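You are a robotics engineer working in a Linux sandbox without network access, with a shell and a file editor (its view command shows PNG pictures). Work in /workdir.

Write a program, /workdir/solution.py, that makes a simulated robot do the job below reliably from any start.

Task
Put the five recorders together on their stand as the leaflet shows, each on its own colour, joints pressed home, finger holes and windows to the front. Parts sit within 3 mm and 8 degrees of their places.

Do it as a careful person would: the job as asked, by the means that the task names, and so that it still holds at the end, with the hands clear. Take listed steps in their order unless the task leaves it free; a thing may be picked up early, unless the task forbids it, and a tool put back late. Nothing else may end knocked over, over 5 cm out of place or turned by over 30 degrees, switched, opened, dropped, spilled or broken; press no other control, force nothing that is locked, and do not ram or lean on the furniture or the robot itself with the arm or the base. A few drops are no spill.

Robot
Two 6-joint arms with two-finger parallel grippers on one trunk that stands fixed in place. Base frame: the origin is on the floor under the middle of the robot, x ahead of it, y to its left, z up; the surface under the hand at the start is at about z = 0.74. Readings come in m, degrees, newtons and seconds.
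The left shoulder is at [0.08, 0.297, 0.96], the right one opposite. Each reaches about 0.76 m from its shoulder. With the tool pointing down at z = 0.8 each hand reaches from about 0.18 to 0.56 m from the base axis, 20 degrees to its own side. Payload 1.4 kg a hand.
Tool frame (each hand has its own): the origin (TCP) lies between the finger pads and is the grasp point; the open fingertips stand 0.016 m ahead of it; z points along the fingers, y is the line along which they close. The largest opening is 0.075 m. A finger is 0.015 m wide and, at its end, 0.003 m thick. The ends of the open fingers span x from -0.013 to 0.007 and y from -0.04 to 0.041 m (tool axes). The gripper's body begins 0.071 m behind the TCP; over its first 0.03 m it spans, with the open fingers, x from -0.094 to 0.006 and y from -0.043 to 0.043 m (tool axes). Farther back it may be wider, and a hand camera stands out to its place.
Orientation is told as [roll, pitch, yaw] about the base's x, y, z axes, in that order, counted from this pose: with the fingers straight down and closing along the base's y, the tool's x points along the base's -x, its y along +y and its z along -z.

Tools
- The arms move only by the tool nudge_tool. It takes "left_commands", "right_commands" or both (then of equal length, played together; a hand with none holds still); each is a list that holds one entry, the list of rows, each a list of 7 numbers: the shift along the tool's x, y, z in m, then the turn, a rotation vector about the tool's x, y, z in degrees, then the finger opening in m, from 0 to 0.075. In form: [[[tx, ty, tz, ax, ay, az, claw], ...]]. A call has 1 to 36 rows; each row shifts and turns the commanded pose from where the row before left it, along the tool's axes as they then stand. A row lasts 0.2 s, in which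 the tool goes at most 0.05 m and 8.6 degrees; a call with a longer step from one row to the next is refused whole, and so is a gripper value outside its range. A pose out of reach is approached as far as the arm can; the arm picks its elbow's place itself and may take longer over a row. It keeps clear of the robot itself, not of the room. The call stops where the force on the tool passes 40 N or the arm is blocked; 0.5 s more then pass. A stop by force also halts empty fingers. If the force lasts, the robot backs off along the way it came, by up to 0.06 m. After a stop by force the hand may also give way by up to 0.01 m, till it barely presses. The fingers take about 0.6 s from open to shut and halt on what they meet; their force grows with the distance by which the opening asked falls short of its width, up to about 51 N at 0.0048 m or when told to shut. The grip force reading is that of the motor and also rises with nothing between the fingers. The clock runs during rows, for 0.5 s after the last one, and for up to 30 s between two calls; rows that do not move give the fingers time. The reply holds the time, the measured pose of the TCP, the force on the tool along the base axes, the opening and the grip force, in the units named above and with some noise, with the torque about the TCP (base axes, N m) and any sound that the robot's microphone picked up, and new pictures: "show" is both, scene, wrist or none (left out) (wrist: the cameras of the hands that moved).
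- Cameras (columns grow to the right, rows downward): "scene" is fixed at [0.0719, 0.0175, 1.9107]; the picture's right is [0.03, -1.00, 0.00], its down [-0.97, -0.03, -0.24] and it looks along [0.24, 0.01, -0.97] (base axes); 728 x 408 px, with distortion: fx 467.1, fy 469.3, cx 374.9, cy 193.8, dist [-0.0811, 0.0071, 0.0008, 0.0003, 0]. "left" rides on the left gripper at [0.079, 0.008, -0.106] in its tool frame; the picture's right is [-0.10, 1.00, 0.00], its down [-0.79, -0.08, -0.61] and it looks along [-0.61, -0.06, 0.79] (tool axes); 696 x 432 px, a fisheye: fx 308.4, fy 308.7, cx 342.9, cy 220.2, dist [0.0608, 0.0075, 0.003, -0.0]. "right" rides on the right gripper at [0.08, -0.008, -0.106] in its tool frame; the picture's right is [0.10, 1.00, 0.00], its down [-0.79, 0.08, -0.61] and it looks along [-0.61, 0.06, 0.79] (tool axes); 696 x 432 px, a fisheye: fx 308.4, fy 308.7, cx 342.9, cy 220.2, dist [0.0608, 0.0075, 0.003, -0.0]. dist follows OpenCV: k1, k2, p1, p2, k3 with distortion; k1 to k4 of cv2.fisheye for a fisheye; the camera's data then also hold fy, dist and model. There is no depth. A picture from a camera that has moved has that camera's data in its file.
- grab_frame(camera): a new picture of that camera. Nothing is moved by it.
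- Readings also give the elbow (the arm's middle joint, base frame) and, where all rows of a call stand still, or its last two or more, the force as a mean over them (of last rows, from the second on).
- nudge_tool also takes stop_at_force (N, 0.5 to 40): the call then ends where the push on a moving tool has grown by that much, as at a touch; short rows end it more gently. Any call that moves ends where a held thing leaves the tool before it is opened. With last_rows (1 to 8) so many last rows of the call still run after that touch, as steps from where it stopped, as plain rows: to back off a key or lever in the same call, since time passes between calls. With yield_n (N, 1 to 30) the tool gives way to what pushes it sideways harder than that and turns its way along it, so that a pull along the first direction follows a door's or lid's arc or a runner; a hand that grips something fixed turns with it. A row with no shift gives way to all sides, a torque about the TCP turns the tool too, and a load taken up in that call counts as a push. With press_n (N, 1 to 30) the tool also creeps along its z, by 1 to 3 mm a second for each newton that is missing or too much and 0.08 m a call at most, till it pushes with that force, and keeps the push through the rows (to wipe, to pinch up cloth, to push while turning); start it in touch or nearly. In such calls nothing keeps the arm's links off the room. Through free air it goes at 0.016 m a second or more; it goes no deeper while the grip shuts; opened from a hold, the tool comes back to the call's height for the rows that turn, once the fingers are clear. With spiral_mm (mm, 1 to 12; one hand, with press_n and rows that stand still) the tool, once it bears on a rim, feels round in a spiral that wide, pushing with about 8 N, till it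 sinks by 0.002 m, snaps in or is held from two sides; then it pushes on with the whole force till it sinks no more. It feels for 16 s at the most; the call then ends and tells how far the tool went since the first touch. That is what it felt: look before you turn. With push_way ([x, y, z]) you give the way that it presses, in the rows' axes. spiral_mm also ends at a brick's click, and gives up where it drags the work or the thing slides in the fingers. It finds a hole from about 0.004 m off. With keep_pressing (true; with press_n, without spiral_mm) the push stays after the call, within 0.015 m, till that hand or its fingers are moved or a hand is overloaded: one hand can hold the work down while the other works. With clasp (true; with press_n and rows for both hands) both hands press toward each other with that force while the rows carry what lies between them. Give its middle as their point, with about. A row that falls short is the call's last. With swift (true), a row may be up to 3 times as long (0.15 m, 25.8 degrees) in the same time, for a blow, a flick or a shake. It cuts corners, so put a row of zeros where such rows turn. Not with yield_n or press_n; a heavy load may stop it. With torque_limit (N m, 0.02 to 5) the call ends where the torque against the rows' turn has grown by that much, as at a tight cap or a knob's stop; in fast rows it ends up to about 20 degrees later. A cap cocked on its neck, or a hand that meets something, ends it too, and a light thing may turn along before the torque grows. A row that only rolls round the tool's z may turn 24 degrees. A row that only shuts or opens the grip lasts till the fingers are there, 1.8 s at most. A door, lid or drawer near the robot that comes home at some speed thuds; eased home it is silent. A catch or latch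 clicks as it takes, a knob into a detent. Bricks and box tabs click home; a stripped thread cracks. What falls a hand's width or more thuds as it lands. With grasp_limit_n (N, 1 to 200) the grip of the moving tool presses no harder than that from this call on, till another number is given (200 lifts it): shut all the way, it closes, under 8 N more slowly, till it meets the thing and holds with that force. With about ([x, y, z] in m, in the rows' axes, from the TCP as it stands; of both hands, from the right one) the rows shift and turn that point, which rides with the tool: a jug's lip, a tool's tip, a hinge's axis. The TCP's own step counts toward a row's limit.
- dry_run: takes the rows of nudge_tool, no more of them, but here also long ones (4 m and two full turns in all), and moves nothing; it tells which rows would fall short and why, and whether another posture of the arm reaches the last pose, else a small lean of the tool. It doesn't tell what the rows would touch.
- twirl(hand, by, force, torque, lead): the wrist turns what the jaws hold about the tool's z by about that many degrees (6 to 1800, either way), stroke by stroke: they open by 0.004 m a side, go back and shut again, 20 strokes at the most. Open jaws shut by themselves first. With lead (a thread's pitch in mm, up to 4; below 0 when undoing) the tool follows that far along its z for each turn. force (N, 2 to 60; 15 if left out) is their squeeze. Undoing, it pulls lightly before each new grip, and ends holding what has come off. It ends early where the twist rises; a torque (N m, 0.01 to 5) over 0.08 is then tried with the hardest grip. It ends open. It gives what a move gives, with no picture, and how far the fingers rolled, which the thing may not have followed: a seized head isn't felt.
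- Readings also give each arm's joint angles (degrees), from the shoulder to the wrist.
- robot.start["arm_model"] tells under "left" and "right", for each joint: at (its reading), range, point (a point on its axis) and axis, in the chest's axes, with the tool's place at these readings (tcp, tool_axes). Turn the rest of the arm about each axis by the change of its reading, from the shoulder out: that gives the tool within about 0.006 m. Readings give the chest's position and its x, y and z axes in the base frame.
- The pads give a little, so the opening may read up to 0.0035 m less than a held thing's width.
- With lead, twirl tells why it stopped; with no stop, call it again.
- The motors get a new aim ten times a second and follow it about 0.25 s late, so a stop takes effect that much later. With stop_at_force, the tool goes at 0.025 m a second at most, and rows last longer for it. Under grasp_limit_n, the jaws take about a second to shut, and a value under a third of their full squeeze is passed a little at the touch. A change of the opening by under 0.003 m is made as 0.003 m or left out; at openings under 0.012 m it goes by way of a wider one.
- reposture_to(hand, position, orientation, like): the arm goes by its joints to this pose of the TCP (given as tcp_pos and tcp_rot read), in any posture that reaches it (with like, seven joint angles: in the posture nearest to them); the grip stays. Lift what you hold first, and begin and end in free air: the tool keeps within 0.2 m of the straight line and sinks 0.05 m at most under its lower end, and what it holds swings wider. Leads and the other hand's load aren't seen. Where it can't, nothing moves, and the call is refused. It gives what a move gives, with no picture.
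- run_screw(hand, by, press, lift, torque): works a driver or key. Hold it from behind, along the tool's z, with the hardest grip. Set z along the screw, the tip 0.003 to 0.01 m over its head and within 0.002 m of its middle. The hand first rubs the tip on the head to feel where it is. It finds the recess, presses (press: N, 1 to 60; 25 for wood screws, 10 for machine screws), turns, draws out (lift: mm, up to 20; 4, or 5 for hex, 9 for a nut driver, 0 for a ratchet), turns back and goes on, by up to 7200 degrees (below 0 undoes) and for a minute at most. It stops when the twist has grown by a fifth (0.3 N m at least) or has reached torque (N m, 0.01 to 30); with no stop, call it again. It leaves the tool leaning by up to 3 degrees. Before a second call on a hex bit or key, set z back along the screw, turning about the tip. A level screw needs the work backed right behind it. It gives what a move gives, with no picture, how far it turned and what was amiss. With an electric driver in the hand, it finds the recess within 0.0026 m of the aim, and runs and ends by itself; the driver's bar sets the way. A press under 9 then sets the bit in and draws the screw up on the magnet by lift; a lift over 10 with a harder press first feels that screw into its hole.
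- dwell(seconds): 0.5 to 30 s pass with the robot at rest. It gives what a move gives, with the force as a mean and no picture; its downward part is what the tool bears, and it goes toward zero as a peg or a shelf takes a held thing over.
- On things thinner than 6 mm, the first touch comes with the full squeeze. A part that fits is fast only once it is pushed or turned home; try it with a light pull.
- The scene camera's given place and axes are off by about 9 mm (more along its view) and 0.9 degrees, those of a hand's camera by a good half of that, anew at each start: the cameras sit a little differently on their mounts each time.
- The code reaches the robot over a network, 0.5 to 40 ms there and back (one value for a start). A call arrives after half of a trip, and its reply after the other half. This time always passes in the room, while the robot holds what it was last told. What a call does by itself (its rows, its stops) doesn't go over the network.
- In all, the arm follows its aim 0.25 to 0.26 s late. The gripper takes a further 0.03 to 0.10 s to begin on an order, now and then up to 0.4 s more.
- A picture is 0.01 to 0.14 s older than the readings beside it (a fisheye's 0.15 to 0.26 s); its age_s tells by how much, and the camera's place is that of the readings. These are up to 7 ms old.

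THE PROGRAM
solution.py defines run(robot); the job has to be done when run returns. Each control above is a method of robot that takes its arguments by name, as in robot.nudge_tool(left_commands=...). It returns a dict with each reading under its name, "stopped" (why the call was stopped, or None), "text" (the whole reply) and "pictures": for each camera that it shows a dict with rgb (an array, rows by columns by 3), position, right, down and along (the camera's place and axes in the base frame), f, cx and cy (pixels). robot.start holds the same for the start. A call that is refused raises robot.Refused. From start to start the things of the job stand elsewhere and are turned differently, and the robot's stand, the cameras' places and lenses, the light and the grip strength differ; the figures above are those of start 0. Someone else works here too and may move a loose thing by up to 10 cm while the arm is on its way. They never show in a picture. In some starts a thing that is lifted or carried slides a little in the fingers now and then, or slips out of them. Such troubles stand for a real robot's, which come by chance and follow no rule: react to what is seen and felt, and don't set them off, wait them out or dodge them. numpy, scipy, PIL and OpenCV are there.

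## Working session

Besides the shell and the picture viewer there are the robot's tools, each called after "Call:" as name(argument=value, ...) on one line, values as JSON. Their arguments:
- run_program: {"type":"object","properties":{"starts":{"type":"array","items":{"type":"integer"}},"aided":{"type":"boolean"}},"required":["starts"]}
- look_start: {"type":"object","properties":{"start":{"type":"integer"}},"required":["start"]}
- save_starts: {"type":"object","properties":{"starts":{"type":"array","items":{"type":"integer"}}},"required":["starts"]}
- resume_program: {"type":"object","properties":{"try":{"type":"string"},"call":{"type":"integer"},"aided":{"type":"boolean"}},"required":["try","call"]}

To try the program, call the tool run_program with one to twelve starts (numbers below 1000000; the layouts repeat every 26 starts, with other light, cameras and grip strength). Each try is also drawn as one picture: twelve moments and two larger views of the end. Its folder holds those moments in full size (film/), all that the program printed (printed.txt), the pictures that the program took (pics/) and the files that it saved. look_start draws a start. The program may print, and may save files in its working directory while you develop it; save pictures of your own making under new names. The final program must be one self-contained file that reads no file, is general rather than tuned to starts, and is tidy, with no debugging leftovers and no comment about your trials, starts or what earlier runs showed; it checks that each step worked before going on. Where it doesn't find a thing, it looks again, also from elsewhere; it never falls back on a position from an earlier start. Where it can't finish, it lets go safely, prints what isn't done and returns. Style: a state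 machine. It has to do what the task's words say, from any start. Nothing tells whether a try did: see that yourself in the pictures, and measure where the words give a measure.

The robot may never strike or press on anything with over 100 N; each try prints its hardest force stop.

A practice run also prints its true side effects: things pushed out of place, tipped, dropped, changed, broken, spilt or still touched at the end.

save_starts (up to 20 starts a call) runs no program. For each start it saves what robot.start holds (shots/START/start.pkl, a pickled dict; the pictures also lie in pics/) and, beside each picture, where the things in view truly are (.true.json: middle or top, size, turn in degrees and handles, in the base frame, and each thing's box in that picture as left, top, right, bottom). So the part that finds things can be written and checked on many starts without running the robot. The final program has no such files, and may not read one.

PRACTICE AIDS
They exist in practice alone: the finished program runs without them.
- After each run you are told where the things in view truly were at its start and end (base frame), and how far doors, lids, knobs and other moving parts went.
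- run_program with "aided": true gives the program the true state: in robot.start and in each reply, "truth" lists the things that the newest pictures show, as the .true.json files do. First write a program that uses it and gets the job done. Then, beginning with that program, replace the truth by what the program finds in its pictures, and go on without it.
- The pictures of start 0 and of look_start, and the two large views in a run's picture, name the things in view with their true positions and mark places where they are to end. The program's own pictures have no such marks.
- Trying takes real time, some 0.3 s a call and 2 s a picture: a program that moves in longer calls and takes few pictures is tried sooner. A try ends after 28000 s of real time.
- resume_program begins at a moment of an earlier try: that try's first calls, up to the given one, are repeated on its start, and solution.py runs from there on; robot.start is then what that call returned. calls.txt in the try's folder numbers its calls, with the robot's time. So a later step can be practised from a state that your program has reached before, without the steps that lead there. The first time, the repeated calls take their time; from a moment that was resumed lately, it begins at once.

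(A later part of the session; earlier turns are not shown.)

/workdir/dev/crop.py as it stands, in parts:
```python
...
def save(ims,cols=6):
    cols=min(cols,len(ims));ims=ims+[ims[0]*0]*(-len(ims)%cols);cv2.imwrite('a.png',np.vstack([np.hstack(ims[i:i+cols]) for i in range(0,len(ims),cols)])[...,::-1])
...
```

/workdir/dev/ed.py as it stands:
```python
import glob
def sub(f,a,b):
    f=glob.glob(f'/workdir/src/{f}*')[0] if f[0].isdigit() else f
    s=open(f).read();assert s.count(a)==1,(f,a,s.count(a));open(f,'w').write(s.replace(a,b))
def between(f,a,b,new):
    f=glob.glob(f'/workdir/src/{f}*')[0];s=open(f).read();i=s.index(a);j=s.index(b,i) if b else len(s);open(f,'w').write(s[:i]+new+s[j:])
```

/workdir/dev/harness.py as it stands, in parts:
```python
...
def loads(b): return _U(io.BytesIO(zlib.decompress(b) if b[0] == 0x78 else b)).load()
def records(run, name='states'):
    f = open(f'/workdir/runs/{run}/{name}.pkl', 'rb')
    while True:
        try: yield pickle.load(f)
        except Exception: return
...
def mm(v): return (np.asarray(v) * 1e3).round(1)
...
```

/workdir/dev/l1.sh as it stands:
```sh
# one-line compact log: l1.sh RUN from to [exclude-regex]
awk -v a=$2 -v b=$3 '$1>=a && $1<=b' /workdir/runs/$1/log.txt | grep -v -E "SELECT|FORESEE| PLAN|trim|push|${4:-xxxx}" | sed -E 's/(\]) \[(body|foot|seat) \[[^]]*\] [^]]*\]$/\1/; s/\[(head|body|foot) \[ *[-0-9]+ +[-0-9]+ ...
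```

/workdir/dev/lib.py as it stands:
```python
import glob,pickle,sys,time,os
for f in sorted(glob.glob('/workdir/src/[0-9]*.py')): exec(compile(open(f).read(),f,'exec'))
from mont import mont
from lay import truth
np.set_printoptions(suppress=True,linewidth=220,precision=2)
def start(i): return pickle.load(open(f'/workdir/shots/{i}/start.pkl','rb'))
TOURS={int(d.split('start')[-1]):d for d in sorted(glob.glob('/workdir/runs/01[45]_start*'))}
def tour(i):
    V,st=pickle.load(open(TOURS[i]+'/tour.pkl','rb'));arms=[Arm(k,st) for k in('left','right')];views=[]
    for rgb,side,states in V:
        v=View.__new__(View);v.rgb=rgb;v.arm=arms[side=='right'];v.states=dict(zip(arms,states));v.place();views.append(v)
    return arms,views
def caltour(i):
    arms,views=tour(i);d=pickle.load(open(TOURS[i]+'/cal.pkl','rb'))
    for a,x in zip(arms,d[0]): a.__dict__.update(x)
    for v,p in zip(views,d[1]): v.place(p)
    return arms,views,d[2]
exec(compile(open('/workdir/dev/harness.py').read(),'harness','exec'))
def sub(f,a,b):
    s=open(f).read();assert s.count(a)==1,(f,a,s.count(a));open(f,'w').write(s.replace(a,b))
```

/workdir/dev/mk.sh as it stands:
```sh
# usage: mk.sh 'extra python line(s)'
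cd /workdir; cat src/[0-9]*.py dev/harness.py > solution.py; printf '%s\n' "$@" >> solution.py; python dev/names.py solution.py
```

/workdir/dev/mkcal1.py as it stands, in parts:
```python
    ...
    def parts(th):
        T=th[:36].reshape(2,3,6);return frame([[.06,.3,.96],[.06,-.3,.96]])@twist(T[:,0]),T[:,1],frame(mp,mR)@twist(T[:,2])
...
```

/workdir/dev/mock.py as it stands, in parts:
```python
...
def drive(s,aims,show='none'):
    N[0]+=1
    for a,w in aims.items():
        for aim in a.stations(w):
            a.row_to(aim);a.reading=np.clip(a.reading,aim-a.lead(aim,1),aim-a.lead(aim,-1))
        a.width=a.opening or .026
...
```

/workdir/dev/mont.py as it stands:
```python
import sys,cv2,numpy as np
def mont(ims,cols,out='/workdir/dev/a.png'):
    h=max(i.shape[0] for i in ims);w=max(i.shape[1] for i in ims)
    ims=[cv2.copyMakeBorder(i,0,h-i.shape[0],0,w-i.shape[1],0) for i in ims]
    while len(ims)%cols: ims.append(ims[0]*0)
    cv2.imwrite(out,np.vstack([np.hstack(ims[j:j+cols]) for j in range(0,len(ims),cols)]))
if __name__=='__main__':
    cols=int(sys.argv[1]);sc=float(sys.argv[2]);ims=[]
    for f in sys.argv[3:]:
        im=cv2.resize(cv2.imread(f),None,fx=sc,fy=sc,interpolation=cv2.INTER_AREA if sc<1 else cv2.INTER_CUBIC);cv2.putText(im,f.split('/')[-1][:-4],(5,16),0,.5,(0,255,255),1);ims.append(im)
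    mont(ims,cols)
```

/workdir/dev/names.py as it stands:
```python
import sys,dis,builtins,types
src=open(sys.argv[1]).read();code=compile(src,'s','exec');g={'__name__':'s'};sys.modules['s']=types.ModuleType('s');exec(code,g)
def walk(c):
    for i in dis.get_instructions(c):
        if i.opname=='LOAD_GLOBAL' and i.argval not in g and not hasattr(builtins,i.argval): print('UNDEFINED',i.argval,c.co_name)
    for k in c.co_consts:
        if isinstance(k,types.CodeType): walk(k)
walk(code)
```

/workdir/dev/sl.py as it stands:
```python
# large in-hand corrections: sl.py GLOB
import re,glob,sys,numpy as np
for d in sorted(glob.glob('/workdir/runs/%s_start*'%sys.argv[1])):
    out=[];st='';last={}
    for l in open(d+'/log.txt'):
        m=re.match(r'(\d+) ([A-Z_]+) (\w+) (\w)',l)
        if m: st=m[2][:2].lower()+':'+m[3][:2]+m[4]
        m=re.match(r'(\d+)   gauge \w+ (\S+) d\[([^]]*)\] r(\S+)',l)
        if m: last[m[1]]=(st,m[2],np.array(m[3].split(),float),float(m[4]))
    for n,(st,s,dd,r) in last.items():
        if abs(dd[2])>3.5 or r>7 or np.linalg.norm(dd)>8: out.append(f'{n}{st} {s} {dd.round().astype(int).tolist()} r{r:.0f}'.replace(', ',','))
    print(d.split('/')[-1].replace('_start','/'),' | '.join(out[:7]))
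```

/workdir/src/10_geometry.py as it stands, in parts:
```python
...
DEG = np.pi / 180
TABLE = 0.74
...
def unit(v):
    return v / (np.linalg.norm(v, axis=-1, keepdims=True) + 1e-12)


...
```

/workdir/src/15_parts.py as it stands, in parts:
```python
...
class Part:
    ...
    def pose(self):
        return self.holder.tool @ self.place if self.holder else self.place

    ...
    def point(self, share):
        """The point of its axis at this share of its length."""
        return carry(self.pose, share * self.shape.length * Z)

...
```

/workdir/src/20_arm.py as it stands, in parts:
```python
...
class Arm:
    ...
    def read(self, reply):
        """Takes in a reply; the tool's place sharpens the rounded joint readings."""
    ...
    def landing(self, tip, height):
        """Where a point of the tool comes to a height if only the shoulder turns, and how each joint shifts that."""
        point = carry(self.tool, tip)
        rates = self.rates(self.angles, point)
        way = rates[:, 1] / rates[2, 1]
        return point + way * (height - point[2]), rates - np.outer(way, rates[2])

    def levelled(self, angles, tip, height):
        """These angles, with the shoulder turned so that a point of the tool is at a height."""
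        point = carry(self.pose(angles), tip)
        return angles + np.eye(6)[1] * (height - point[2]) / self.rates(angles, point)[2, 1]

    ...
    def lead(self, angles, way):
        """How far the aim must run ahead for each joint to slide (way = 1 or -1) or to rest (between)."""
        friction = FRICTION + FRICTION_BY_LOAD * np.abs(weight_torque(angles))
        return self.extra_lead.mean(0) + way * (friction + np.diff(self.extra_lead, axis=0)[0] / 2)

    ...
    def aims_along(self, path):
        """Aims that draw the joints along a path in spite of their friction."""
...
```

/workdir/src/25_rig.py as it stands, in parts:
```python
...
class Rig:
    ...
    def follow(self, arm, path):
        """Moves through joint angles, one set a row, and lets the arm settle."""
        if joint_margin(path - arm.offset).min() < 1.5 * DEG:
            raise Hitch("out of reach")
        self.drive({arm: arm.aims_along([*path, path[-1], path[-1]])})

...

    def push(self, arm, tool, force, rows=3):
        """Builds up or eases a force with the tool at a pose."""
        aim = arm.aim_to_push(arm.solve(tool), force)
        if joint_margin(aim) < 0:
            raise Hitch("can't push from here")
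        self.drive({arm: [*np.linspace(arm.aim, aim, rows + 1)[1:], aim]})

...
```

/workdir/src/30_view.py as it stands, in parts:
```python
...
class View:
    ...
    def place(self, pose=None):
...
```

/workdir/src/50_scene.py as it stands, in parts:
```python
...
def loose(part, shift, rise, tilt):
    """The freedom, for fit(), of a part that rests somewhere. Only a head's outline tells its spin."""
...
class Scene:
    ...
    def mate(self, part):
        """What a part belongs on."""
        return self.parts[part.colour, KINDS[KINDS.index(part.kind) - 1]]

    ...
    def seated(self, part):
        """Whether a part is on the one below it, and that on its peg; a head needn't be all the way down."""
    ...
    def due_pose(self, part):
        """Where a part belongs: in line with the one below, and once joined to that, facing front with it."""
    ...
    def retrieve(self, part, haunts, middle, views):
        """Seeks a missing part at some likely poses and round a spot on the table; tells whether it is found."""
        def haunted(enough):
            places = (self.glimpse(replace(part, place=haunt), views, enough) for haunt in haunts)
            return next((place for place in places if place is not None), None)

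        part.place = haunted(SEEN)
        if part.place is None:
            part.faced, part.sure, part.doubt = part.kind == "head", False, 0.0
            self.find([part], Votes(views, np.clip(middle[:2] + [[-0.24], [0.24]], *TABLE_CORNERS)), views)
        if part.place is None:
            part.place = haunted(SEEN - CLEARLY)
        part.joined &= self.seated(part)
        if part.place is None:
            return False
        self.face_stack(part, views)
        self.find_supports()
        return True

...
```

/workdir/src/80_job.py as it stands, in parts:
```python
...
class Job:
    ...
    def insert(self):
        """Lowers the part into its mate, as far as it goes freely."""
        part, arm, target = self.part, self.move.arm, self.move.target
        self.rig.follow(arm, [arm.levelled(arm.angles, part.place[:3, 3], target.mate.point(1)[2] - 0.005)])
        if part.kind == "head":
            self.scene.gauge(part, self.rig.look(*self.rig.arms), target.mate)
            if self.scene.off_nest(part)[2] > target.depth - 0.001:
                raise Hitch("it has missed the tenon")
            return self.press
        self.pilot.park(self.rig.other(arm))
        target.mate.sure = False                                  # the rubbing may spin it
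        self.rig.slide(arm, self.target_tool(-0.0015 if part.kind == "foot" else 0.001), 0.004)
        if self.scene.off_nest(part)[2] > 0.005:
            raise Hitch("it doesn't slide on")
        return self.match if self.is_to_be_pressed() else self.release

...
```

```bash
cd /workdir/dev; cat > ins.py <<'E'
# insert statistics
from lib import *
rows=[]
for d in sorted(glob.glob('/workdir/runs/%s_start*'%sys.argv[1])):
    run=os.path.basename(d);C={r[0]:r for r in records(run,'calls')};S=list(records(run))
    for i,(n,st,b) in enumerate(S):
        if st!='insert': continue
        job=loads(b);p=job.part;arm=job.move.arm;m=job.move.target.mate;mouth=m.point(1)
        rad=unit((mouth-arm.shoulder)*[1,1,0]);A=np.array([rad,np.cross(Z,rad),Z])
        land=A@(arm.landing(p.place[:3,3],mouth[2])[0]-mouth);h0=p.point(0)[2]-mouth[2];q0=arm.angles
        goal=arm.levelled(arm.angles,p.place[:3,3],mouth[2]-.005);arm.aim=arm.aims_along([goal]*3)[-1];arm.read(C[n+1][2])
        after=A@(p.point(0)-mouth);ok=S[i+1][1]!='recover'
        rows.append((run.replace('_start','/'),n,p.colour[:2]+p.kind[0],ok,mm(land)[:2],mm(h0),mm(after),((arm.angles-q0)/DEG).round(1),(A@p.pose[:3,2])[:2]/DEG,mm(A@(m.point(1)-job.scene.parts[p.colour,'seat'].point(0)))[:2]))
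pickle.dump(rows,open('/tmp/ins.pkl','wb'))
for k in 'fbh':
    R=[r for r in rows if r[2][2]==k];a=np.array([r[6] for r in R if r[3]]);print(k,len(R),'after ok: mean',a.mean(0),'sd',a.std(0),'z pct',np.percentile(a[:,2],[5,50,95,100]),'tilt sd',np.array([r[8] for r in R]).std(0))
    for r in R:
        if not r[3]: print('  ',*r[:3],*[np.round(x,1) for x in r[4:]])
E
python ins.py '03[67]'
```

```text
f 83 after ok: mean [-1.3  0.1 -4.7] sd [0.5 0.7 1.7] z pct [-7.8 -4.3 -2.7 -0.6] tilt sd [0.3 0.4]
b 89 after ok: mean [-1.7  0.4 -5. ] sd [0.5 0.7 2. ] z pct [-8.2 -5.3 -1.2  0.3] tilt sd [0.4 0.3]
   036/55 288 crb [-0.7 -0.3] 4.0 [-3.6  0.1 -0. ] [ 0.  -0.   0.7 -0.  -0.   0. ] [ 1.  -0.5] [-0.5  0.8]
   037/33 280 brb [-0.8  0.4] 5.8 [-1.4  0.4 -1.3] [ 0.   0.8  0.   0.   0.  -0. ] [ 2.2 -0.4] [ 0.8 -0.3]
   037/34 337 blb [-0.1 -0. ] 5.0 [-2.8 -1.   0.9] [-0.1  0.1  0.5  0.1 -0.1 -0. ] [0.6 0.3] [0.7 0.3]
   037/34 348 blb [-0.7  0.3] 8.8 [-1.6  0.3  0.5] [ 0.   1.   0.   0.1  0.1 -0. ] [ 0.7 -0.3] [-0.3  0.7]
   037/34 363 blb [-0.8  0.2] 9.9 [-2.5  0.2  0.8] [ 0.   0.8  0.4  0.1  0.  -0. ] [0.8 0.1] [0.9 0.2]
   037/41 326 brb [0.1 0.4] 3.1 [-1.4 -0.7 -0.1] [-0.1  0.1  0.4 -0.  -0.1 -0.1] [ 0.5 -0.1] [-0.4 -0.6]
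h 86 after ok: mean [-0.5 -0.2 -4.1] sd [0.7 0.7 1.1] z pct [-5.9 -4.  -2.4 -1.7] tilt sd [0.8 0.5]
   036/55 496 crh [0.4 0.2] 3.3 [ 1.8  0.3 -0. ] [ 0.   0.5  0.1 -0.5  0.1 -0.1] [1.1 1.2] [0.5 0.2]
   036/55 508 crh [0.8 0.4] 4.7 [ 0.5 -0.7  0.1] [ 0.   0.7  0.1 -0.   0.4 -0. ] [0.2 0.3] [0.8 1.5]
   036/55 517 crh [-0.1  0.2] 5.2 [ 1.4 -1.2  0.9] [-0.   0.6  0.3 -0.7  0.6  0. ] [0.6 0.5] [1.7 1.9]
   037/32 568 brh [-0.4  0.2] 3.8 [-2.5  0.2 -0.3] [-0.1  0.1  0.5  0.  -0.1  0. ] [ 1.1 -0.3] [-0.2 -2. ]
```

```bash
cd /workdir/dev; cat > ins2.py <<'E'
from lib import *
rows=[]
for d in sorted(glob.glob('/workdir/runs/%s_start*'%sys.argv[1])):
    run=os.path.basename(d);C={r[0]:r for r in records(run,'calls')};S=list(records(run))
    for i,(n,st,b) in enumerate(S):
        if st!='insert': continue
        job=loads(b);p=job.part;arm=job.move.arm;m=job.move.target.mate;mouth=m.point(1);q0=arm.angles;r0=arm.reading;mid=arm.lead(q0,0);l0=arm.aim-arm.reading
        way=(l0-mid)/(arm.lead(q0,1)-mid)
        goal=arm.levelled(q0,p.place[:3,3],mouth[2]-.005);arm.aim=arm.aims_along([goal]*3)[-1];l1=arm.aim-r0;arm.read(C[n+1][2])
        rows.append((way,(arm.reading-r0)/DEG,l0/DEG,l1/DEG,(goal-q0)/DEG,np.full(6,S[i+1][1]!='recover')))
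R=np.array(rows);np.save('/tmp/ins2.npy',R)
for j in(0,2,3,4):
    print('joint',j,*[f'way{lo}..{hi}: n{k.sum()} d{R[k,1,j].mean():.2f}+-{R[k,1,j].std():.2f} fail{(R[k,5,0]==0).sum()}' for lo,hi in((-9,-.6),(-.6,0),(0,.6),(.6,9)) if (k:=(R[:,0,j]>lo)&(R[:,0,j]<=hi)).any()],sep=' | ')
for r in R[np.abs(R[:,1,2])>.25]: print(r[:,1:3].T.round(2).ravel())
E
python ins2.py '03[67]'
```

```text
joint | 0 | way-9..-0.6: n114 d0.00+-0.04 fail3 | way-0.6..0: n29 d-0.00+-0.06 fail0 | way0..0.6: n25 d-0.01+-0.05 fail3 | way0.6..9: n90 d0.01+-0.04 fail4
joint | 2 | way-9..-0.6: n9 d-0.08+-0.17 fail0 | way-0.6..0: n26 d0.01+-0.20 fail1 | way0..0.6: n114 d0.11+-0.16 fail6 | way0.6..9: n109 d0.13+-0.19 fail3
joint | 3 | way-9..-0.6: n30 d-0.34+-0.19 fail2 | way-0.6..0: n1 d-0.32+-0.00 fail0 | way0..0.6: n2 d-0.09+-0.03 fail0 | way0.6..9: n225 d-0.05+-0.14 fail8
joint | 4 | way-9..-0.6: n150 d-0.01+-0.09 fail6 | way-0.6..0: n7 d0.04+-0.05 fail0 | way0..0.6: n12 d0.01+-0.07 fail0 | way0.6..9: n89 d0.01+-0.10 fail4
[-1.2  1.6 -1.8  3.   1.6  1.   1.3  0.3  0.9  0.3  0.   1. ]
[-1.5  0.9 -2.4  2.6  1.1  1.   1.5  0.5  1.1  0.3  0.   1. ]
[-0.7  1.2 -1.2  2.9  1.4  1.   0.5  0.3  0.2  0.2  0.   1. ]
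[-0.7  2.1 -1.3  3.4  1.8  1.  -0.4 -0.3 -0.7 -0.7  0.   1. ]
[-1.5  1.1 -2.5  2.7  1.1  1.   1.6  0.5  1.4  0.5  0.   1. ]
[-1.3  0.9 -2.5  2.5  1.   1.   1.2  0.3  1.   0.5  0.   1. ]
[-1.3  1.2 -2.   2.6  1.1  1.   0.6 -0.3  0.4  0.4  0.   1. ]
[-0.7  0.9 -1.3  3.3  1.5  1.   0.6  0.6  0.3  0.3  0.   1. ]
[0.6 0.6 0.7 2.4 1.  1.  0.7 0.3 0.6 0.6 0.  1. ]
[-0.7  1.1 -1.3  2.8  1.2  1.   0.4  0.3  0.   0.   0.   1. ]
[-0.7  1.3 -1.2  2.9  1.3  1.   0.6  0.3  0.3  0.3  0.   1. ]
[ 0.7  1.9  1.1  3.2  1.4  1.  -0.6 -0.5 -1.1 -1.1  0.   1. ]
[-1.2  1.2 -2.5  2.8  0.9  1.   0.7  0.5  0.6  0.6  0.   1. ]
[-1.2  0.8 -2.2  2.6  0.9  1.   0.4  0.3  0.3  0.3  0.   1. ]
[-0.7  0.2 -1.5  2.8  1.   0.   0.5  0.7  0.4  0.4  0.   0. ]
[-1.1  0.6 -2.2  2.9  1.1  1.   0.4  0.4  0.2  0.2  0.   1. ]
[-1.4  0.5 -2.5  2.5  0.9  1.   0.7  0.6  0.8  0.8  0.   1. ]
[-1.5  1.  -2.6  2.8  1.2  1.   1.6  0.8  1.6  0.5  0.   1. ]
[-0.7  1.7 -1.5  3.   1.2  1.   0.6  0.4  0.5  0.5  0.   1. ]
[-1.2  0.4 -2.1  2.7  1.1  0.   0.5  0.5  0.2  0.2  0.   0. ]
[-1.5  2.4 -2.5  4.1  2.4  1.   1.5  0.8  1.3  0.4  0.   1. ]
[-1.5  0.9 -2.4  2.7  1.1  1.   1.8  1.   1.5  0.4  0.   1. ]
[-0.7  0.9 -1.2  2.6  1.2  1.   0.6  0.3  0.4  0.4  0.   1. ]
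[-0.7  0.8 -1.5  2.8  0.9  1.   0.1  0.3 -0.1 -0.1  0.   1. ]
[-0.7  0.4 -1.5  2.9  1.2  0.   0.5  0.5  0.3  0.3  0.   0. ]
[-0.7  1.1 -1.5  3.4  1.8  0.   0.3  0.3  0.1  0.1  0.   0. ]
[-1.2  1.  -2.2  2.6  1.   1.   0.6  0.3  0.4  0.4  0.   1. ]
[-1.4  0.9 -2.4  2.6  1.1  1.   1.5  0.5  1.2  0.4  0.   1. ]
[-0.7  1.8 -1.1  3.1  1.8  1.   0.6  0.3  0.4  0.4  0.   1. ]
[-1.4  1.7 -2.   3.1  1.7  1.   1.8  0.4  1.4  0.4  0.   1. ]
[-0.9  1.2 -1.8  3.1  1.3  1.   0.3  0.3 -0.1 -0.1  0.   1. ]
[-1.2  0.4 -2.2  2.7  0.9  0.   0.7  0.4  0.3  0.3  0.   0. ]
[-1.1  1.  -2.5  2.8  0.7  1.   0.4  0.3  0.2  0.2  0.   1. ]
[-0.7  1.1 -1.5  2.8  0.9  1.   0.3  0.3  0.1  0.1  0.   1. ]
[-0.7  0.4 -1.5  2.7  1.   1.   0.2  0.7  0.1  0.1  0.   1. ]
[-1.4  0.8 -2.5  2.6  1.   1.   1.8  0.4  1.4  0.4  0.   1. ]
[-0.7  1.1 -1.3  2.8  1.2  1.   0.2  0.3  0.1  0.1  0.   1. ]
[-0.7  0.9 -1.5  3.   1.2  1.   0.2  0.5  0.2  0.2  0.   1. ]
[-0.7  1.6 -1.7  3.   1.4  1.  -0.5  0.4 -0.5 -0.5  0.   1. ]
[ 0.6  1.6  0.8  2.7  1.2  1.  -0.3 -0.6 -0.7 -0.7  0.   1. ]
[-0.7  0.9 -1.4  2.7  1.   1.   0.6  0.3  0.5  0.5  0.   1. ]
```

```bash
cd /workdir/dev; python - <<'E'
from ed import *
sub('25','''    def push(self''','''    def lower(self, arm, tip, height):
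        """Brings a point of the tool down by the shoulder alone, gently so as not to shake other joints loose."""
        aim, = arm.aims_along([arm.levelled(arm.angles, tip, height)])
        self.drive({arm: [*np.linspace(arm.aim, aim, 7)[1:], aim]})

    def push(self''')
sub('80','''        self.rig.follow(arm, [arm.levelled(arm.angles, part.place[:3, 3], target.mate.point(1)[2] - 0.005)])
''','''        self.rig.lower(arm, part.place[:3, 3], target.mate.point(1)[2] - 0.005)
''')
E
cat > z7.py <<'E'
# replay retrieve() on logged locate views
from lib import *
cv2.setNumThreads(1)
for d in sorted(glob.glob('/workdir/runs/%s_start*'%sys.argv[1])):
    run=os.path.basename(d);S=[r for r in records(run) if r[1]=='locate']
    if not S: continue
    L=[r for r in records(run,'looks') if r[1]=='locate']
    for n,st,b in S[:4]:
        job=loads(b);sc=job.scene;part=job.missing[0];ls=[r for r in L if n<r[0]<=n+12][:3]
        if len(ls)<3 or part.place is None: continue
        vs=[]
        for r in ls:
            j,(v,)=loads(r[2]);v.free;vs.append(v)
        old=part.point(.5);ok=sc.retrieve(part,[part.place,sc.due_pose(part)],old*[1,1,0]+TABLE*Z,vs)
        print(run,n,part,mm(old).round(),ok and mm(part.point(.5)).round(),flush=True)
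E
(timeout 560 python mock.py 1 > /tmp/mock.txt 2>&1 &); python z7.py '03[67]'; cat /tmp/mock.txt
```

```text
Traceback (most recent call last):
  File "/workdir/dev/z7.py", line 14, in <module>
    old=part.point(.5);ok=sc.retrieve(part,[part.place,sc.due_pose(part)],old*[1,1,0]+TABLE*Z,vs)
                          ~~~~~~~~~~~^^^^^^^^^^^^^^^^^^^^^^^^^^^^^^^^^^^^^^^^^^^^^^^^^^^^^^^^^^^^
  File "/workdir/src/50_scene.py", line 279, in retrieve
    self.find([part], Votes(views, np.clip(middle[:2] + [[-0.24], [0.24]], *TABLE_CORNERS)), views)
    ~~~~~~~~~^^^^^^^^^^^^^^^^^^^^^^^^^^^^^^^^^^^^^^^^^^^^^^^^^^^^^^^^^^^^^^^^^^^^^^^^^^^^^^^^^^^^^^
  File "/workdir/src/50_scene.py", line 251, in find
    votes.strike(self.fixtures[name], 0.007)
                 ~~~~~~~~~~~~~^^^^^^
KeyError: 'prop'
```

```bash
cd /workdir/dev; python - <<'E'
from ed import *
sub('50','''        part.joined &= self.seated(part)
        if part.place is None:
            return False
''','''        if part.place is None:
            return False
        part.joined = part.joined and self.seated(part)
''')
sub('/workdir/dev/z7.py',"part=job.missing[0];","part=job.missing[0];sc.fixtures.setdefault('prop',sc.fixtures['leaflet']);")
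E
python z7.py '03[67]'; cat /tmp/mock.txt
```

```text
036_start36 47 cream head [658. 272. 756.] [666. 350. 756.]
036_start37 300 brown head [600.  40. 975.] [630. 109. 755.]
036_start37 476 blue head [593. 336. 817.] [654. 350. 756.]
036_start46 180 blue head [692. 231. 755.] False
036_start55 61 cream head [ 268. -216.  817.] [ 266. -204.  803.]
037_start34 521 cream head [332.  45. 757.] [371. 105. 755.]
037_start39 398 red head [319. 169. 772.] [322. 162. 753.]
037_start41 514 brown head [508. 502. 755.] [441. 554. 755.]
037_start41 527 brown head [ 443.   53. 1020.] False
037_start46 503 brown head [433. 132. 755.] [438.  72. 755.]
037_start72 579 brown head [386. 124. 756.] [416.  27. 755.]
```

```bash
cd /workdir; sh dev/l1.sh 036_start55 44 72 'face|gone'; cat /tmp/mock.txt; sh dev/mk.sh "STOP=lambda job,s: SPY[0].n>1400"
```

```text
44 SURVEY None; plan R-45/0.56t c3.6 1.5s; APPROACH;46 sight head 0.47 d[0.3 -2.2 0.2] r0.3; GRASP;49 width 25.5; LIFT;51 gauge head 0.42 d[0.9 0.5 -0.5] r0.6; TRANSPORT;53 SET_DOWN ;54 gauge head 0.41 d[-0.2 0 -0.2] r1.3; gauge head 0.58 d[-0.5 -0.2 1.7] r3.3; plan R-44/0.46t c2.8 1.2s; TRANSPORT;55 SET_DOWN ;56 gauge head 0.52 d[-0.1 0 -0.4] r0.4;58 RELEASE ;60 CHECK ;61 sight head 0.25 d[-1 -1.6 0.5] r0.5; sight head 0.29 d[-1.4 -2.3 1.3] r3.2; LOCATE;71 sight head 0.24 d[1.1 0.1 -2.6] r1.6; sight head 0.34 d[0.5 4.3 -9.3] r3.7; plan L30/0.85! c0.1 0.1s; APPROACH;
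```

Call:
run_program(starts=[42,43,45,47,48,50,51,52,53,54])

```text
start 42: the program ran to its end; ended at 1685 s after 719 calls; force stops 0; side effects: none; picture: runs/038_start42/film.png
truly, at the start (base frame, m): red recorder foot middle [0.35, -0.037, 0.765], turned -172.0 degrees; cream recorder foot middle [0.363, -0.652, 0.773], turned -174.0 degrees; brown recorder foot middle [0.581, -0.244, 0.773], turned -14.0 degrees; blue recorder foot middle [0.402, 0.358, 0.773], turned -79.0 degrees; green recorder foot middle [0.499, -0.607, 0.765], turned 40.0 degrees; red recorder body middle [0.377, -0.4, 0.817], turned -87.0 degrees; red recorder head middle [0.473, 0.171, 0.753], turned -143.0 degrees; cream recorder body middle [0.451, -0.379, 0.835], turned -124.0 degrees; cream recorder head middle [0.354, 0.096, 0.755], turned 105.0 degrees; brown recorder body middle [0.43, -0.507, 0.835], turned -79.0 degrees; brown recorder head middle [0.237, -0.071, 0.755], turned -47.0 degrees; blue recorder body middle [0.441, -0.443, 0.835], turned -109.0 degrees; blue recorder head middle [0.581, 0.009, 0.755], turned 56.0 degrees; green recorder body middle [0.366, -0.465, 0.817], turned -71.0 degrees; green recorder head middle [0.284, 0.253, 0.753], turned -66.0 degrees; drying board middle [0.406, -0.438, 0.762], turned -99.0 degrees
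truly, at the end (base frame, m): red recorder foot middle [0.451, 0.048, 0.789], turned -91.0 degrees; cream recorder foot middle [0.45, -0.026, 0.797], turned -87.0 degrees; brown recorder foot middle [0.45, -0.1, 0.797], turned -92.0 degrees; blue recorder foot middle [0.449, -0.174, 0.797], turned -90.0 degrees; green recorder foot middle [0.45, -0.248, 0.789], turned -91.0 degrees; red recorder body middle [0.451, 0.048, 0.866], turned -91.0 degrees; red recorder head middle [0.45, 0.048, 0.961], turned -90.0 degrees; cream recorder body middle [0.45, -0.026, 0.896], turned -87.0 degrees; cream recorder head middle [0.45, -0.026, 1.019], turned -88.0 degrees; brown recorder body middle [0.45, -0.1, 0.896], turned -90.0 degrees; brown recorder head middle [0.45, -0.1, 1.019], turned -88.0 degrees; blue recorder body middle [0.449, -0.174, 0.896], turned -90.0 degrees; blue recorder head middle [0.449, -0.174, 1.019], turned -90.0 degrees; green recorder body middle [0.45, -0.248, 0.866], turned -91.0 degrees; green recorder head middle [0.45, -0.248, 0.961], turned -90.0 degrees; drying board middle [0.406, -0.438, 0.762], turned -99.0 degrees
calls 719 real 2083 wait 1865 cpu 89 MB 282

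start 43: the program ran to its end; ended at 1542 s after 659 calls; force stops 0; side effects: none; picture: runs/038_start43/film.png
truly, at the start (base frame, m): red recorder foot middle [0.366, -0.11, 0.765], turned 13.0 degrees; cream recorder foot middle [0.434, -0.206, 0.773], turned -164.0 degrees; brown recorder foot middle [0.351, -0.412, 0.773], turned -90.0 degrees; blue recorder foot middle [0.377, 0.195, 0.773], turned 25.0 degrees; green recorder foot middle [0.357, -0.172, 0.765], turned 172.0 degrees; red recorder body middle [0.51, -0.355, 0.817], turned -69.0 degrees; red recorder head middle [0.425, 0.088, 0.753], turned -133.0 degrees; cream recorder body middle [0.574, -0.313, 0.835], turned -106.0 degrees; cream recorder head middle [0.62, 0.251, 0.755], turned -26.0 degrees; brown recorder body middle [0.594, -0.441, 0.835], turned -61.0 degrees; brown recorder head middle [0.516, 0.475, 0.755], turned -133.0 degrees; blue recorder body middle [0.584, -0.377, 0.835], turned -91.0 degrees; blue recorder head middle [0.4, 0.346, 0.755], turned -92.0 degrees; green recorder body middle [0.52, -0.42, 0.817], turned -53.0 degrees; green recorder head middle [0.386, -0.017, 0.753], turned 5.0 degrees; drying board middle [0.55, -0.382, 0.762], turned -81.0 degrees
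truly, at the end (base frame, m): red recorder foot middle [0.551, 0.098, 0.789], turned -90.0 degrees; cream recorder foot middle [0.551, 0.024, 0.797], turned -90.0 degrees; brown recorder foot middle [0.55, -0.05, 0.797], turned -90.0 degrees; blue recorder foot middle [0.55, -0.124, 0.797], turned -91.0 degrees; green recorder foot middle [0.55, -0.198, 0.789], turned -89.0 degrees; red recorder body middle [0.551, 0.098, 0.866], turned -90.0 degrees; red recorder head middle [0.55, 0.098, 0.961], turned -90.0 degrees; cream recorder body middle [0.551, 0.024, 0.896], turned -91.0 degrees; cream recorder head middle [0.551, 0.024, 1.019], turned -90.0 degrees; brown recorder body middle [0.55, -0.05, 0.896], turned -90.0 degrees; brown recorder head middle [0.55, -0.05, 1.019], turned -90.0 degrees; blue recorder body middle [0.55, -0.124, 0.896], turned -90.0 degrees; blue recorder head middle [0.55, -0.124, 1.019], turned -91.0 degrees; green recorder body middle [0.55, -0.198, 0.866], turned -88.0 degrees; green recorder head middle [0.55, -0.198, 0.96], turned -89.0 degrees
calls 659 real 1926 wait 1718 cpu 73 MB 280

start 45: the program ran to its end; ended at 1868 s after 777 calls; force stops 0; side effects: none; picture: runs/038_start45/film.png
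truly, at the start (base frame, m): red recorder foot middle [0.262, -0.126, 0.765], turned -162.0 degrees; cream recorder foot middle [0.519, -0.331, 0.773], turned 9.0 degrees; brown recorder foot middle [0.267, -0.516, 0.773], turned 77.0 degrees; blue recorder foot middle [0.277, 0.261, 0.773], turned 82.0 degrees; green recorder foot middle [0.324, -0.192, 0.765], turned 25.0 degrees; red recorder body middle [0.374, -0.318, 0.817], turned -87.0 degrees; red recorder head middle [0.366, 0.318, 0.753], turned -38.0 degrees; cream recorder body middle [0.448, -0.297, 0.835], turned -124.0 degrees; cream recorder head middle [0.342, 0.195, 0.755], turned 15.0 degrees; brown recorder body middle [0.428, -0.425, 0.835], turned -79.0 degrees; brown recorder head middle [0.28, 0.089, 0.755], turned 20.0 degrees; blue recorder body middle [0.438, -0.361, 0.835], turned -109.0 degrees; blue recorder head middle [0.425, 0.46, 0.755], turned -61.0 degrees; green recorder body middle [0.363, -0.383, 0.817], turned -71.0 degrees; green recorder head middle [0.546, 0.29, 0.753], turned 174.0 degrees; drying board middle [0.403, -0.356, 0.762], turned -99.0 degrees
truly, at the end (base frame, m): red recorder foot middle [0.45, 0.097, 0.789], turned -90.0 degrees; cream recorder foot middle [0.449, 0.024, 0.797], turned -90.0 degrees; brown recorder foot middle [0.45, -0.051, 0.797], turned -91.0 degrees; blue recorder foot middle [0.45, -0.125, 0.797], turned -90.0 degrees; green recorder foot middle [0.45, -0.198, 0.789], turned -89.0 degrees; red recorder body middle [0.45, 0.097, 0.866], turned -90.0 degrees; red recorder head middle [0.45, 0.097, 0.96], turned -91.0 degrees; cream recorder body middle [0.449, 0.024, 0.896], turned -90.0 degrees; cream recorder head middle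 [0.45, 0.024, 1.019], turned -89.0 degrees; brown recorder body middle [0.45, -0.051, 0.896], turned -91.0 degrees; brown recorder head middle [0.45, -0.05, 1.019], turned -92.0 degrees; blue recorder body middle [0.45, -0.125, 0.896], turned -90.0 degrees; blue recorder head middle [0.45, -0.125, 1.019], turned -89.0 degrees; green recorder body middle [0.45, -0.198, 0.866], turned -89.0 degrees; green recorder head middle [0.45, -0.197, 0.961], turned -87.0 degrees; drying board middle [0.403, -0.356, 0.762], turned -99.0 degrees
calls 777 real 2123 wait 1903 cpu 85 MB 271

start 47: the program ran to its end; ended at 1738 s after 759 calls; force stops 0; side effects: none; picture: runs/038_start47/film.png
truly, at the start (base frame, m): red recorder foot middle [0.314, 0.543, 0.765], turned -163.0 degrees; cream recorder foot middle [0.194, 0.01, 0.773], turned -143.0 degrees; brown recorder foot middle [0.206, -0.361, 0.773], turned 174.0 degrees; blue recorder foot middle [0.348, 0.447, 0.773], turned -105.0 degrees; green recorder foot middle [0.287, -0.384, 0.765], turned -150.0 degrees; red recorder body middle [0.488, -0.263, 0.817], turned -64.0 degrees; red recorder head middle [0.279, 0.041, 0.753], turned 93.0 degrees; cream recorder body middle [0.548, -0.215, 0.835], turned -101.0 degrees; cream recorder head middle [0.229, 0.269, 0.755], turned -44.0 degrees; brown recorder body middle [0.58, -0.341, 0.835], turned -56.0 degrees; brown recorder head middle [0.537, 0.036, 0.755], turned 88.0 degrees; blue recorder body middle [0.564, -0.278, 0.835], turned -86.0 degrees; blue recorder head middle [0.5, 0.53, 0.755], turned 152.0 degrees; green recorder body middle [0.504, -0.327, 0.817], turned -48.0 degrees; green recorder head middle [0.365,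 0.325, 0.753], turned 17.0 degrees; drying board middle [0.53, -0.286, 0.762], turned -76.0 degrees
truly, at the end (base frame, m): red recorder foot middle [0.4, 0.198, 0.789], turned -89.0 degrees; cream recorder foot middle [0.401, 0.124, 0.797], turned -91.0 degrees; brown recorder foot middle [0.4, 0.049, 0.797], turned -90.0 degrees; blue recorder foot middle [0.399, -0.024, 0.797], turned -90.0 degrees; green recorder foot middle [0.4, -0.098, 0.789], turned -91.0 degrees; red recorder body middle [0.4, 0.198, 0.866], turned -90.0 degrees; cream recorder body middle [0.401, 0.124, 0.896], turned -87.0 degrees; cream recorder head middle [0.4, 0.124, 1.019], turned -89.0 degrees; brown recorder body middle [0.4, 0.049, 0.896], turned -92.0 degrees; brown recorder head middle [0.4, 0.049, 1.019], turned -91.0 degrees; blue recorder body middle [0.399, -0.024, 0.896], turned -91.0 degrees; blue recorder head middle [0.399, -0.024, 1.019], turned -89.0 degrees; green recorder body middle [0.4, -0.098, 0.866], turned -90.0 degrees; green recorder head middle [0.4, -0.098, 0.96], turned -91.0 degrees
calls 759 real 2076 wait 1819 cpu 110 MB 283

start 48: the program ran to its end; ended at 1764 s after 779 calls; force stops 0; side effects: none; picture: runs/038_start48/film.png
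truly, at the start (base frame, m): red recorder foot middle [0.472, 0.535, 0.765], turned -66.0 degrees; cream recorder foot middle [0.277, -0.003, 0.773], turned 47.0 degrees; brown recorder foot middle [0.565, -0.041, 0.773], turned 79.0 degrees; blue recorder foot middle [0.341, 0.446, 0.773], turned 167.0 degrees; green recorder foot middle [0.56, -0.469, 0.765], turned -6.0 degrees; red recorder body middle [0.495, -0.233, 0.817], turned -87.0 degrees; red recorder head middle [0.496, 0.302, 0.753], turned 56.0 degrees; cream recorder body middle [0.569, -0.213, 0.835], turned -124.0 degrees; cream recorder head middle [0.587, 0.271, 0.755], turned 106.0 degrees; brown recorder body middle [0.548, -0.341, 0.835], turned -79.0 degrees; brown recorder head middle [0.341, 0.14, 0.755], turned 116.0 degrees; blue recorder body middle [0.559, -0.277, 0.835], turned -109.0 degrees; blue recorder head middle [0.535, 0.407, 0.755], turned 145.0 degrees; green recorder body middle [0.485, -0.298, 0.817], turned -71.0 degrees; green recorder head middle [0.55, 0.054, 0.753], turned -105.0 degrees; drying board middle [0.524, -0.271, 0.762], turned -99.0 degrees
truly, at the end (base frame, m): red recorder foot middle [0.45, 0.197, 0.789], turned -88.0 degrees; cream recorder foot middle [0.45, 0.124, 0.797], turned -86.0 degrees; brown recorder foot middle [0.451, 0.049, 0.797], turned -90.0 degrees; blue recorder foot middle [0.45, -0.024, 0.797], turned -89.0 degrees; green recorder foot middle [0.45, -0.099, 0.789], turned -94.0 degrees; red recorder body middle [0.45, 0.197, 0.866], turned -88.0 degrees; red recorder head middle [0.45, 0.197, 0.961], turned -88.0 degrees; cream recorder body middle [0.45, 0.124, 0.896], turned -87.0 degrees; cream recorder head middle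 [0.45, 0.124, 1.019], turned -90.0 degrees; brown recorder body middle [0.451, 0.049, 0.896], turned -91.0 degrees; brown recorder head middle [0.45, 0.049, 1.019], turned -91.0 degrees; blue recorder body middle [0.45, -0.024, 0.896], turned -90.0 degrees; blue recorder head middle [0.45, -0.024, 1.019], turned -90.0 degrees; green recorder body middle [0.45, -0.099, 0.866], turned -93.0 degrees; green recorder head middle [0.45, -0.099, 0.96], turned -91.0 degrees
calls 779 real 2135 wait 1900 cpu 90 MB 277

start 50: the program ran to its end; ended at 1680 s after 722 calls; force stops 0; side effects: none; picture: runs/038_start50/film.png
truly, at the start (base frame, m): red recorder foot middle [0.316, 0.19, 0.765], turned 114.0 degrees; cream recorder foot middle [0.423, -0.57, 0.773], turned -13.0 degrees; brown recorder foot middle [0.428, -0.412, 0.773], turned -154.0 degrees; blue recorder foot middle [0.587, 0.284, 0.773], turned -29.0 degrees; green recorder foot middle [0.409, -0.062, 0.765], turned -173.0 degrees; red recorder body middle [0.5, -0.324, 0.817], turned -76.0 degrees; red recorder head middle [0.385, 0.117, 0.753], turned 161.0 degrees; cream recorder body middle [0.569, -0.29, 0.835], turned -113.0 degrees; cream recorder head middle [0.468, 0.262, 0.755], turned -102.0 degrees; brown recorder body middle [0.573, -0.42, 0.835], turned -68.0 degrees; brown recorder head middle [0.584, 0.207, 0.755], turned -93.0 degrees; blue recorder body middle [0.571, -0.355, 0.835], turned -98.0 degrees; blue recorder head middle [0.428, 0.471, 0.755], turned 32.0 degrees; green recorder body middle [0.502, -0.39, 0.817], turned -60.0 degrees; green recorder head middle [0.322, -0.025, 0.753], turned -112.0 degrees; drying board middle [0.536, -0.356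, 0.762], turned -88.0 degrees
truly, at the end (base frame, m): red recorder foot middle [0.501, 0.098, 0.789], turned -89.0 degrees; cream recorder foot middle [0.5, 0.024, 0.797], turned -87.0 degrees; brown recorder foot middle [0.501, -0.05, 0.797], turned -88.0 degrees; blue recorder foot middle [0.5, -0.125, 0.797], turned -91.0 degrees; green recorder foot middle [0.5, -0.198, 0.789], turned -89.0 degrees; red recorder body middle [0.501, 0.098, 0.866], turned -88.0 degrees; red recorder head middle [0.501, 0.098, 0.961], turned -89.0 degrees; cream recorder body middle [0.5, 0.024, 0.896], turned -88.0 degrees; cream recorder head middle [0.499, 0.024, 1.019], turned -90.0 degrees; brown recorder body middle [0.501, -0.05, 0.896], turned -88.0 degrees; brown recorder head middle [0.584, 0.207, 0.755], turned -92.0 degrees; blue recorder body middle [0.5, -0.125, 0.896], turned -92.0 degrees; blue recorder head middle [0.5, -0.125, 1.019], turned -91.0 degrees; green recorder body middle [0.5, -0.198, 0.866], turned -88.0 degrees; green recorder head middle [0.501, -0.198, 0.961], turned -88.0 degrees
calls 722 real 2091 wait 1836 cpu 126 MB 335

start 51: the program ran to its end; ended at 1947 s after 865 calls; force stops 0; side effects: none; picture: runs/038_start51/film.png
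truly, at the start (base frame, m): red recorder foot middle [0.343, 0.014, 0.765], turned -166.0 degrees; cream recorder foot middle [0.572, -0.226, 0.773], turned -35.0 degrees; brown recorder foot middle [0.59, -0.443, 0.773], turned 122.0 degrees; blue recorder foot middle [0.472, 0.36, 0.773], turned 178.0 degrees; green recorder foot middle [0.292, -0.029, 0.765], turned -96.0 degrees; red recorder body middle [0.407, -0.331, 0.817], turned -74.0 degrees; red recorder head middle [0.26, 0.332, 0.753], turned -158.0 degrees; cream recorder body middle [0.475, -0.294, 0.835], turned -111.0 degrees; cream recorder head middle [0.3, 0.433, 0.755], turned 166.0 degrees; brown recorder body middle [0.484, -0.424, 0.835], turned -66.0 degrees; brown recorder head middle [0.311, 0.1, 0.755], turned 146.0 degrees; blue recorder body middle [0.479, -0.359, 0.835], turned -96.0 degrees; blue recorder head middle [0.541, 0.255, 0.755], turned 162.0 degrees; green recorder body middle [0.412, -0.397, 0.817], turned -58.0 degrees; green recorder head middle [0.358, 0.245, 0.753], turned 142.0 degrees; drying board middle [0.444, -0.361, 0.762], turned -86.0 degrees
truly, at the end (base frame, m): red recorder foot middle [0.449, 0.148, 0.789], turned -89.0 degrees; cream recorder foot middle [0.451, 0.074, 0.797], turned -92.0 degrees; brown recorder foot middle [0.45, 0.0, 0.797], turned -90.0 degrees; blue recorder foot middle [0.449, -0.074, 0.797], turned -89.0 degrees; green recorder foot middle [0.45, -0.148, 0.789], turned -90.0 degrees; red recorder body middle [0.449, 0.148, 0.866], turned -89.0 degrees; red recorder head middle [0.449, 0.148, 0.96], turned -89.0 degrees; cream recorder body middle [0.451, 0.074, 0.896], turned -89.0 degrees; cream recorder head middle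 [0.451, 0.074, 1.019], turned -89.0 degrees; brown recorder body middle [0.45, 0.0, 0.896], turned -89.0 degrees; brown recorder head middle [0.45, 0.0, 1.019], turned -91.0 degrees; blue recorder body middle [0.449, -0.074, 0.896], turned -89.0 degrees; blue recorder head middle [0.449, -0.074, 1.019], turned -91.0 degrees; green recorder body middle [0.45, -0.148, 0.866], turned -89.0 degrees; green recorder head middle [0.45, -0.148, 0.961], turned -88.0 degrees; drying board middle [0.445, -0.361, 0.762], turned -86.0 degrees
calls 865 real 2406 wait 2178 cpu 91 MB 350

start 52: the program ran to its end; ended at 1550 s after 688 calls; force stops 0; side effects: none; picture: runs/038_start52/film.png
truly, at the start (base frame, m): red recorder foot middle [0.559, 0.145, 0.765], turned -79.0 degrees; cream recorder foot middle [0.329, -0.451, 0.773], turned 69.0 degrees; brown recorder foot middle [0.582, -0.168, 0.773], turned 125.0 degrees; blue recorder foot middle [0.235, 0.277, 0.773], turned 35.0 degrees; green recorder foot middle [0.248, -0.316, 0.765], turned -128.0 degrees; red recorder body middle [0.376, -0.283, 0.817], turned -46.0 degrees; red recorder head middle [0.258, 0.206, 0.753], turned 20.0 degrees; cream recorder body middle [0.419, -0.218, 0.835], turned -83.0 degrees; cream recorder head middle [0.46, 0.338, 0.755], turned 111.0 degrees; brown recorder body middle [0.487, -0.329, 0.835], turned -38.0 degrees; brown recorder head middle [0.317, 0.098, 0.755], turned 82.0 degrees; blue recorder body middle [0.453, -0.274, 0.835], turned -68.0 degrees; blue recorder head middle [0.504, 0.53, 0.755], turned 74.0 degrees; green recorder body middle [0.411, -0.339, 0.817], turned -30.0 degrees; green recorder head middle [0.309, 0.391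, 0.753], turned -79.0 degrees; drying board middle [0.423, -0.292, 0.762], turned -58.0 degrees
truly, at the end (base frame, m): red recorder foot middle [0.45, 0.197, 0.789], turned -85.0 degrees; cream recorder foot middle [0.45, 0.124, 0.797], turned -87.0 degrees; brown recorder foot middle [0.45, 0.049, 0.797], turned -92.0 degrees; blue recorder foot middle [0.45, -0.024, 0.797], turned -90.0 degrees; green recorder foot middle [0.45, -0.098, 0.789], turned -87.0 degrees; red recorder body middle [0.45, 0.197, 0.866], turned -87.0 degrees; red recorder head middle [0.451, 0.197, 0.961], turned -88.0 degrees; cream recorder body middle [0.45, 0.124, 0.896], turned -89.0 degrees; cream recorder head middle [0.45, 0.124, 1.019], turned -88.0 degrees; brown recorder body middle [0.45, 0.049, 0.896], turned -92.0 degrees; brown recorder head middle [0.45, 0.049, 1.019], turned -89.0 degrees; blue recorder body middle [0.45, -0.024, 0.896], turned -91.0 degrees; blue recorder head middle [0.45, -0.025, 1.019], turned -92.0 degrees; green recorder body middle [0.45, -0.098, 0.866], turned -86.0 degrees; green recorder head middle [0.45, -0.099, 0.961], turned -89.0 degrees; drying board middle [0.423, -0.292, 0.762], turned -58.0 degrees
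calls 688 real 1860 wait 1670 cpu 73 MB 271

start 53: the program ran to its end; ended at 1599 s after 693 calls; force stops 0; side effects: none; picture: runs/038_start53/film.png
truly, at the start (base frame, m): red recorder foot middle [0.356, 0.115, 0.765], turned -21.0 degrees; cream recorder foot middle [0.334, -0.017, 0.773], turned -27.0 degrees; brown recorder foot middle [0.327, -0.278, 0.773], turned -156.0 degrees; blue recorder foot middle [0.661, 0.348, 0.773], turned 21.0 degrees; green recorder foot middle [0.673, -0.341, 0.765], turned 173.0 degrees; red recorder body middle [0.423, -0.27, 0.817], turned -94.0 degrees; red recorder head middle [0.317, 0.224, 0.753], turned 140.0 degrees; cream recorder body middle [0.499, -0.258, 0.835], turned -131.0 degrees; cream recorder head middle [0.318, 0.471, 0.755], turned 107.0 degrees; brown recorder body middle [0.463, -0.383, 0.835], turned -86.0 degrees; brown recorder head middle [0.291, 0.092, 0.755], turned 96.0 degrees; blue recorder body middle [0.481, -0.321, 0.835], turned -116.0 degrees; blue recorder head middle [0.531, 0.262, 0.755], turned -166.0 degrees; green recorder body middle [0.405, -0.333, 0.817], turned -78.0 degrees; green recorder head middle [0.429, 0.39, 0.753], turned -35.0 degrees; drying board middle [0.447, -0.311, 0.762], turned -106.0 degrees
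truly, at the end (base frame, m): red recorder foot middle [0.45, 0.147, 0.789], turned -86.0 degrees; cream recorder foot middle [0.45, 0.074, 0.797], turned -91.0 degrees; brown recorder foot middle [0.45, -0.001, 0.797], turned -89.0 degrees; blue recorder foot middle [0.45, -0.074, 0.797], turned -92.0 degrees; green recorder foot middle [0.449, -0.148, 0.789], turned -89.0 degrees; red recorder body middle [0.45, 0.147, 0.866], turned -88.0 degrees; red recorder head middle [0.45, 0.147, 0.961], turned -90.0 degrees; cream recorder body middle [0.45, 0.074, 0.896], turned -91.0 degrees; cream recorder head middle [0.45, 0.074, 1.019], turned -89.0 degrees; brown recorder body middle [0.45, -0.001, 0.896], turned -91.0 degrees; brown recorder head middle [0.45, -0.001, 1.019], turned -90.0 degrees; blue recorder body middle [0.45, -0.074, 0.896], turned -91.0 degrees; blue recorder head middle [0.45, -0.074, 1.019], turned -90.0 degrees; green recorder body middle [0.449, -0.148, 0.866], turned -87.0 degrees; green recorder head middle [0.45, -0.148, 0.961], turned -87.0 degrees; drying board middle [0.447, -0.311, 0.762], turned -106.0 degrees
calls 693 real 1909 wait 1702 cpu 78 MB 271

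start 54: the program ran to its end; ended at 1611 s after 700 calls; force stops 0; side effects: none; picture: runs/038_start54/film.png
truly, at the start (base frame, m): red recorder foot middle [0.378, 0.267, 0.765], turned 65.0 degrees; cream recorder foot middle [0.406, -0.1, 0.773], turned 129.0 degrees; brown recorder foot middle [0.341, -0.223, 0.773], turned -65.0 degrees; blue recorder foot middle [0.421, 0.514, 0.773], turned 52.0 degrees; green recorder foot middle [0.358, -0.328, 0.765], turned 58.0 degrees; red recorder body middle [0.558, -0.319, 0.817], turned -86.0 degrees; red recorder head middle [0.41, 0.374, 0.753], turned 153.0 degrees; cream recorder body middle [0.632, -0.297, 0.835], turned -123.0 degrees; cream recorder head middle [0.509, 0.269, 0.755], turned 145.0 degrees; brown recorder body middle [0.614, -0.425, 0.835], turned -78.0 degrees; brown recorder head middle [0.343, 0.045, 0.755], turned 149.0 degrees; blue recorder body middle [0.623, -0.361, 0.835], turned -108.0 degrees; blue recorder head middle [0.33, 0.251, 0.755], turned 83.0 degrees; green recorder body middle [0.549, -0.384, 0.817], turned -70.0 degrees; green recorder head middle [0.375, 0.148, 0.753], turned -156.0 degrees; recorder stand middle [0.5, 0.0, 0.773], turned -90.0 degrees
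truly, at the end (base frame, m): red recorder foot middle [0.501, 0.148, 0.789], turned -92.0 degrees; cream recorder foot middle [0.5, 0.074, 0.797], turned -87.0 degrees; brown recorder foot middle [0.5, 0.0, 0.797], turned -94.0 degrees; blue recorder foot middle [0.499, -0.074, 0.797], turned -91.0 degrees; green recorder foot middle [0.499, -0.148, 0.789], turned -90.0 degrees; red recorder body middle [0.501, 0.148, 0.866], turned -92.0 degrees; red recorder head middle [0.501, 0.148, 0.96], turned -89.0 degrees; cream recorder body middle [0.5, 0.074, 0.896], turned -87.0 degrees; cream recorder head middle [0.5, 0.074, 1.019], turned -91.0 degrees; brown recorder body middle [0.5, 0.0, 0.896], turned -93.0 degrees; brown recorder head middle [0.5, 0.0, 1.019], turned -87.0 degrees; blue recorder body middle [0.499, -0.074, 0.896], turned -91.0 degrees; blue recorder head middle [0.499, -0.074, 1.019], turned -90.0 degrees; green recorder body middle [0.499, -0.148, 0.866], turned -89.0 degrees; green recorder head middle [0.499, -0.148, 0.96], turned -86.0 degrees
calls 700 real 2027 wait 1811 cpu 79 MB 283
```

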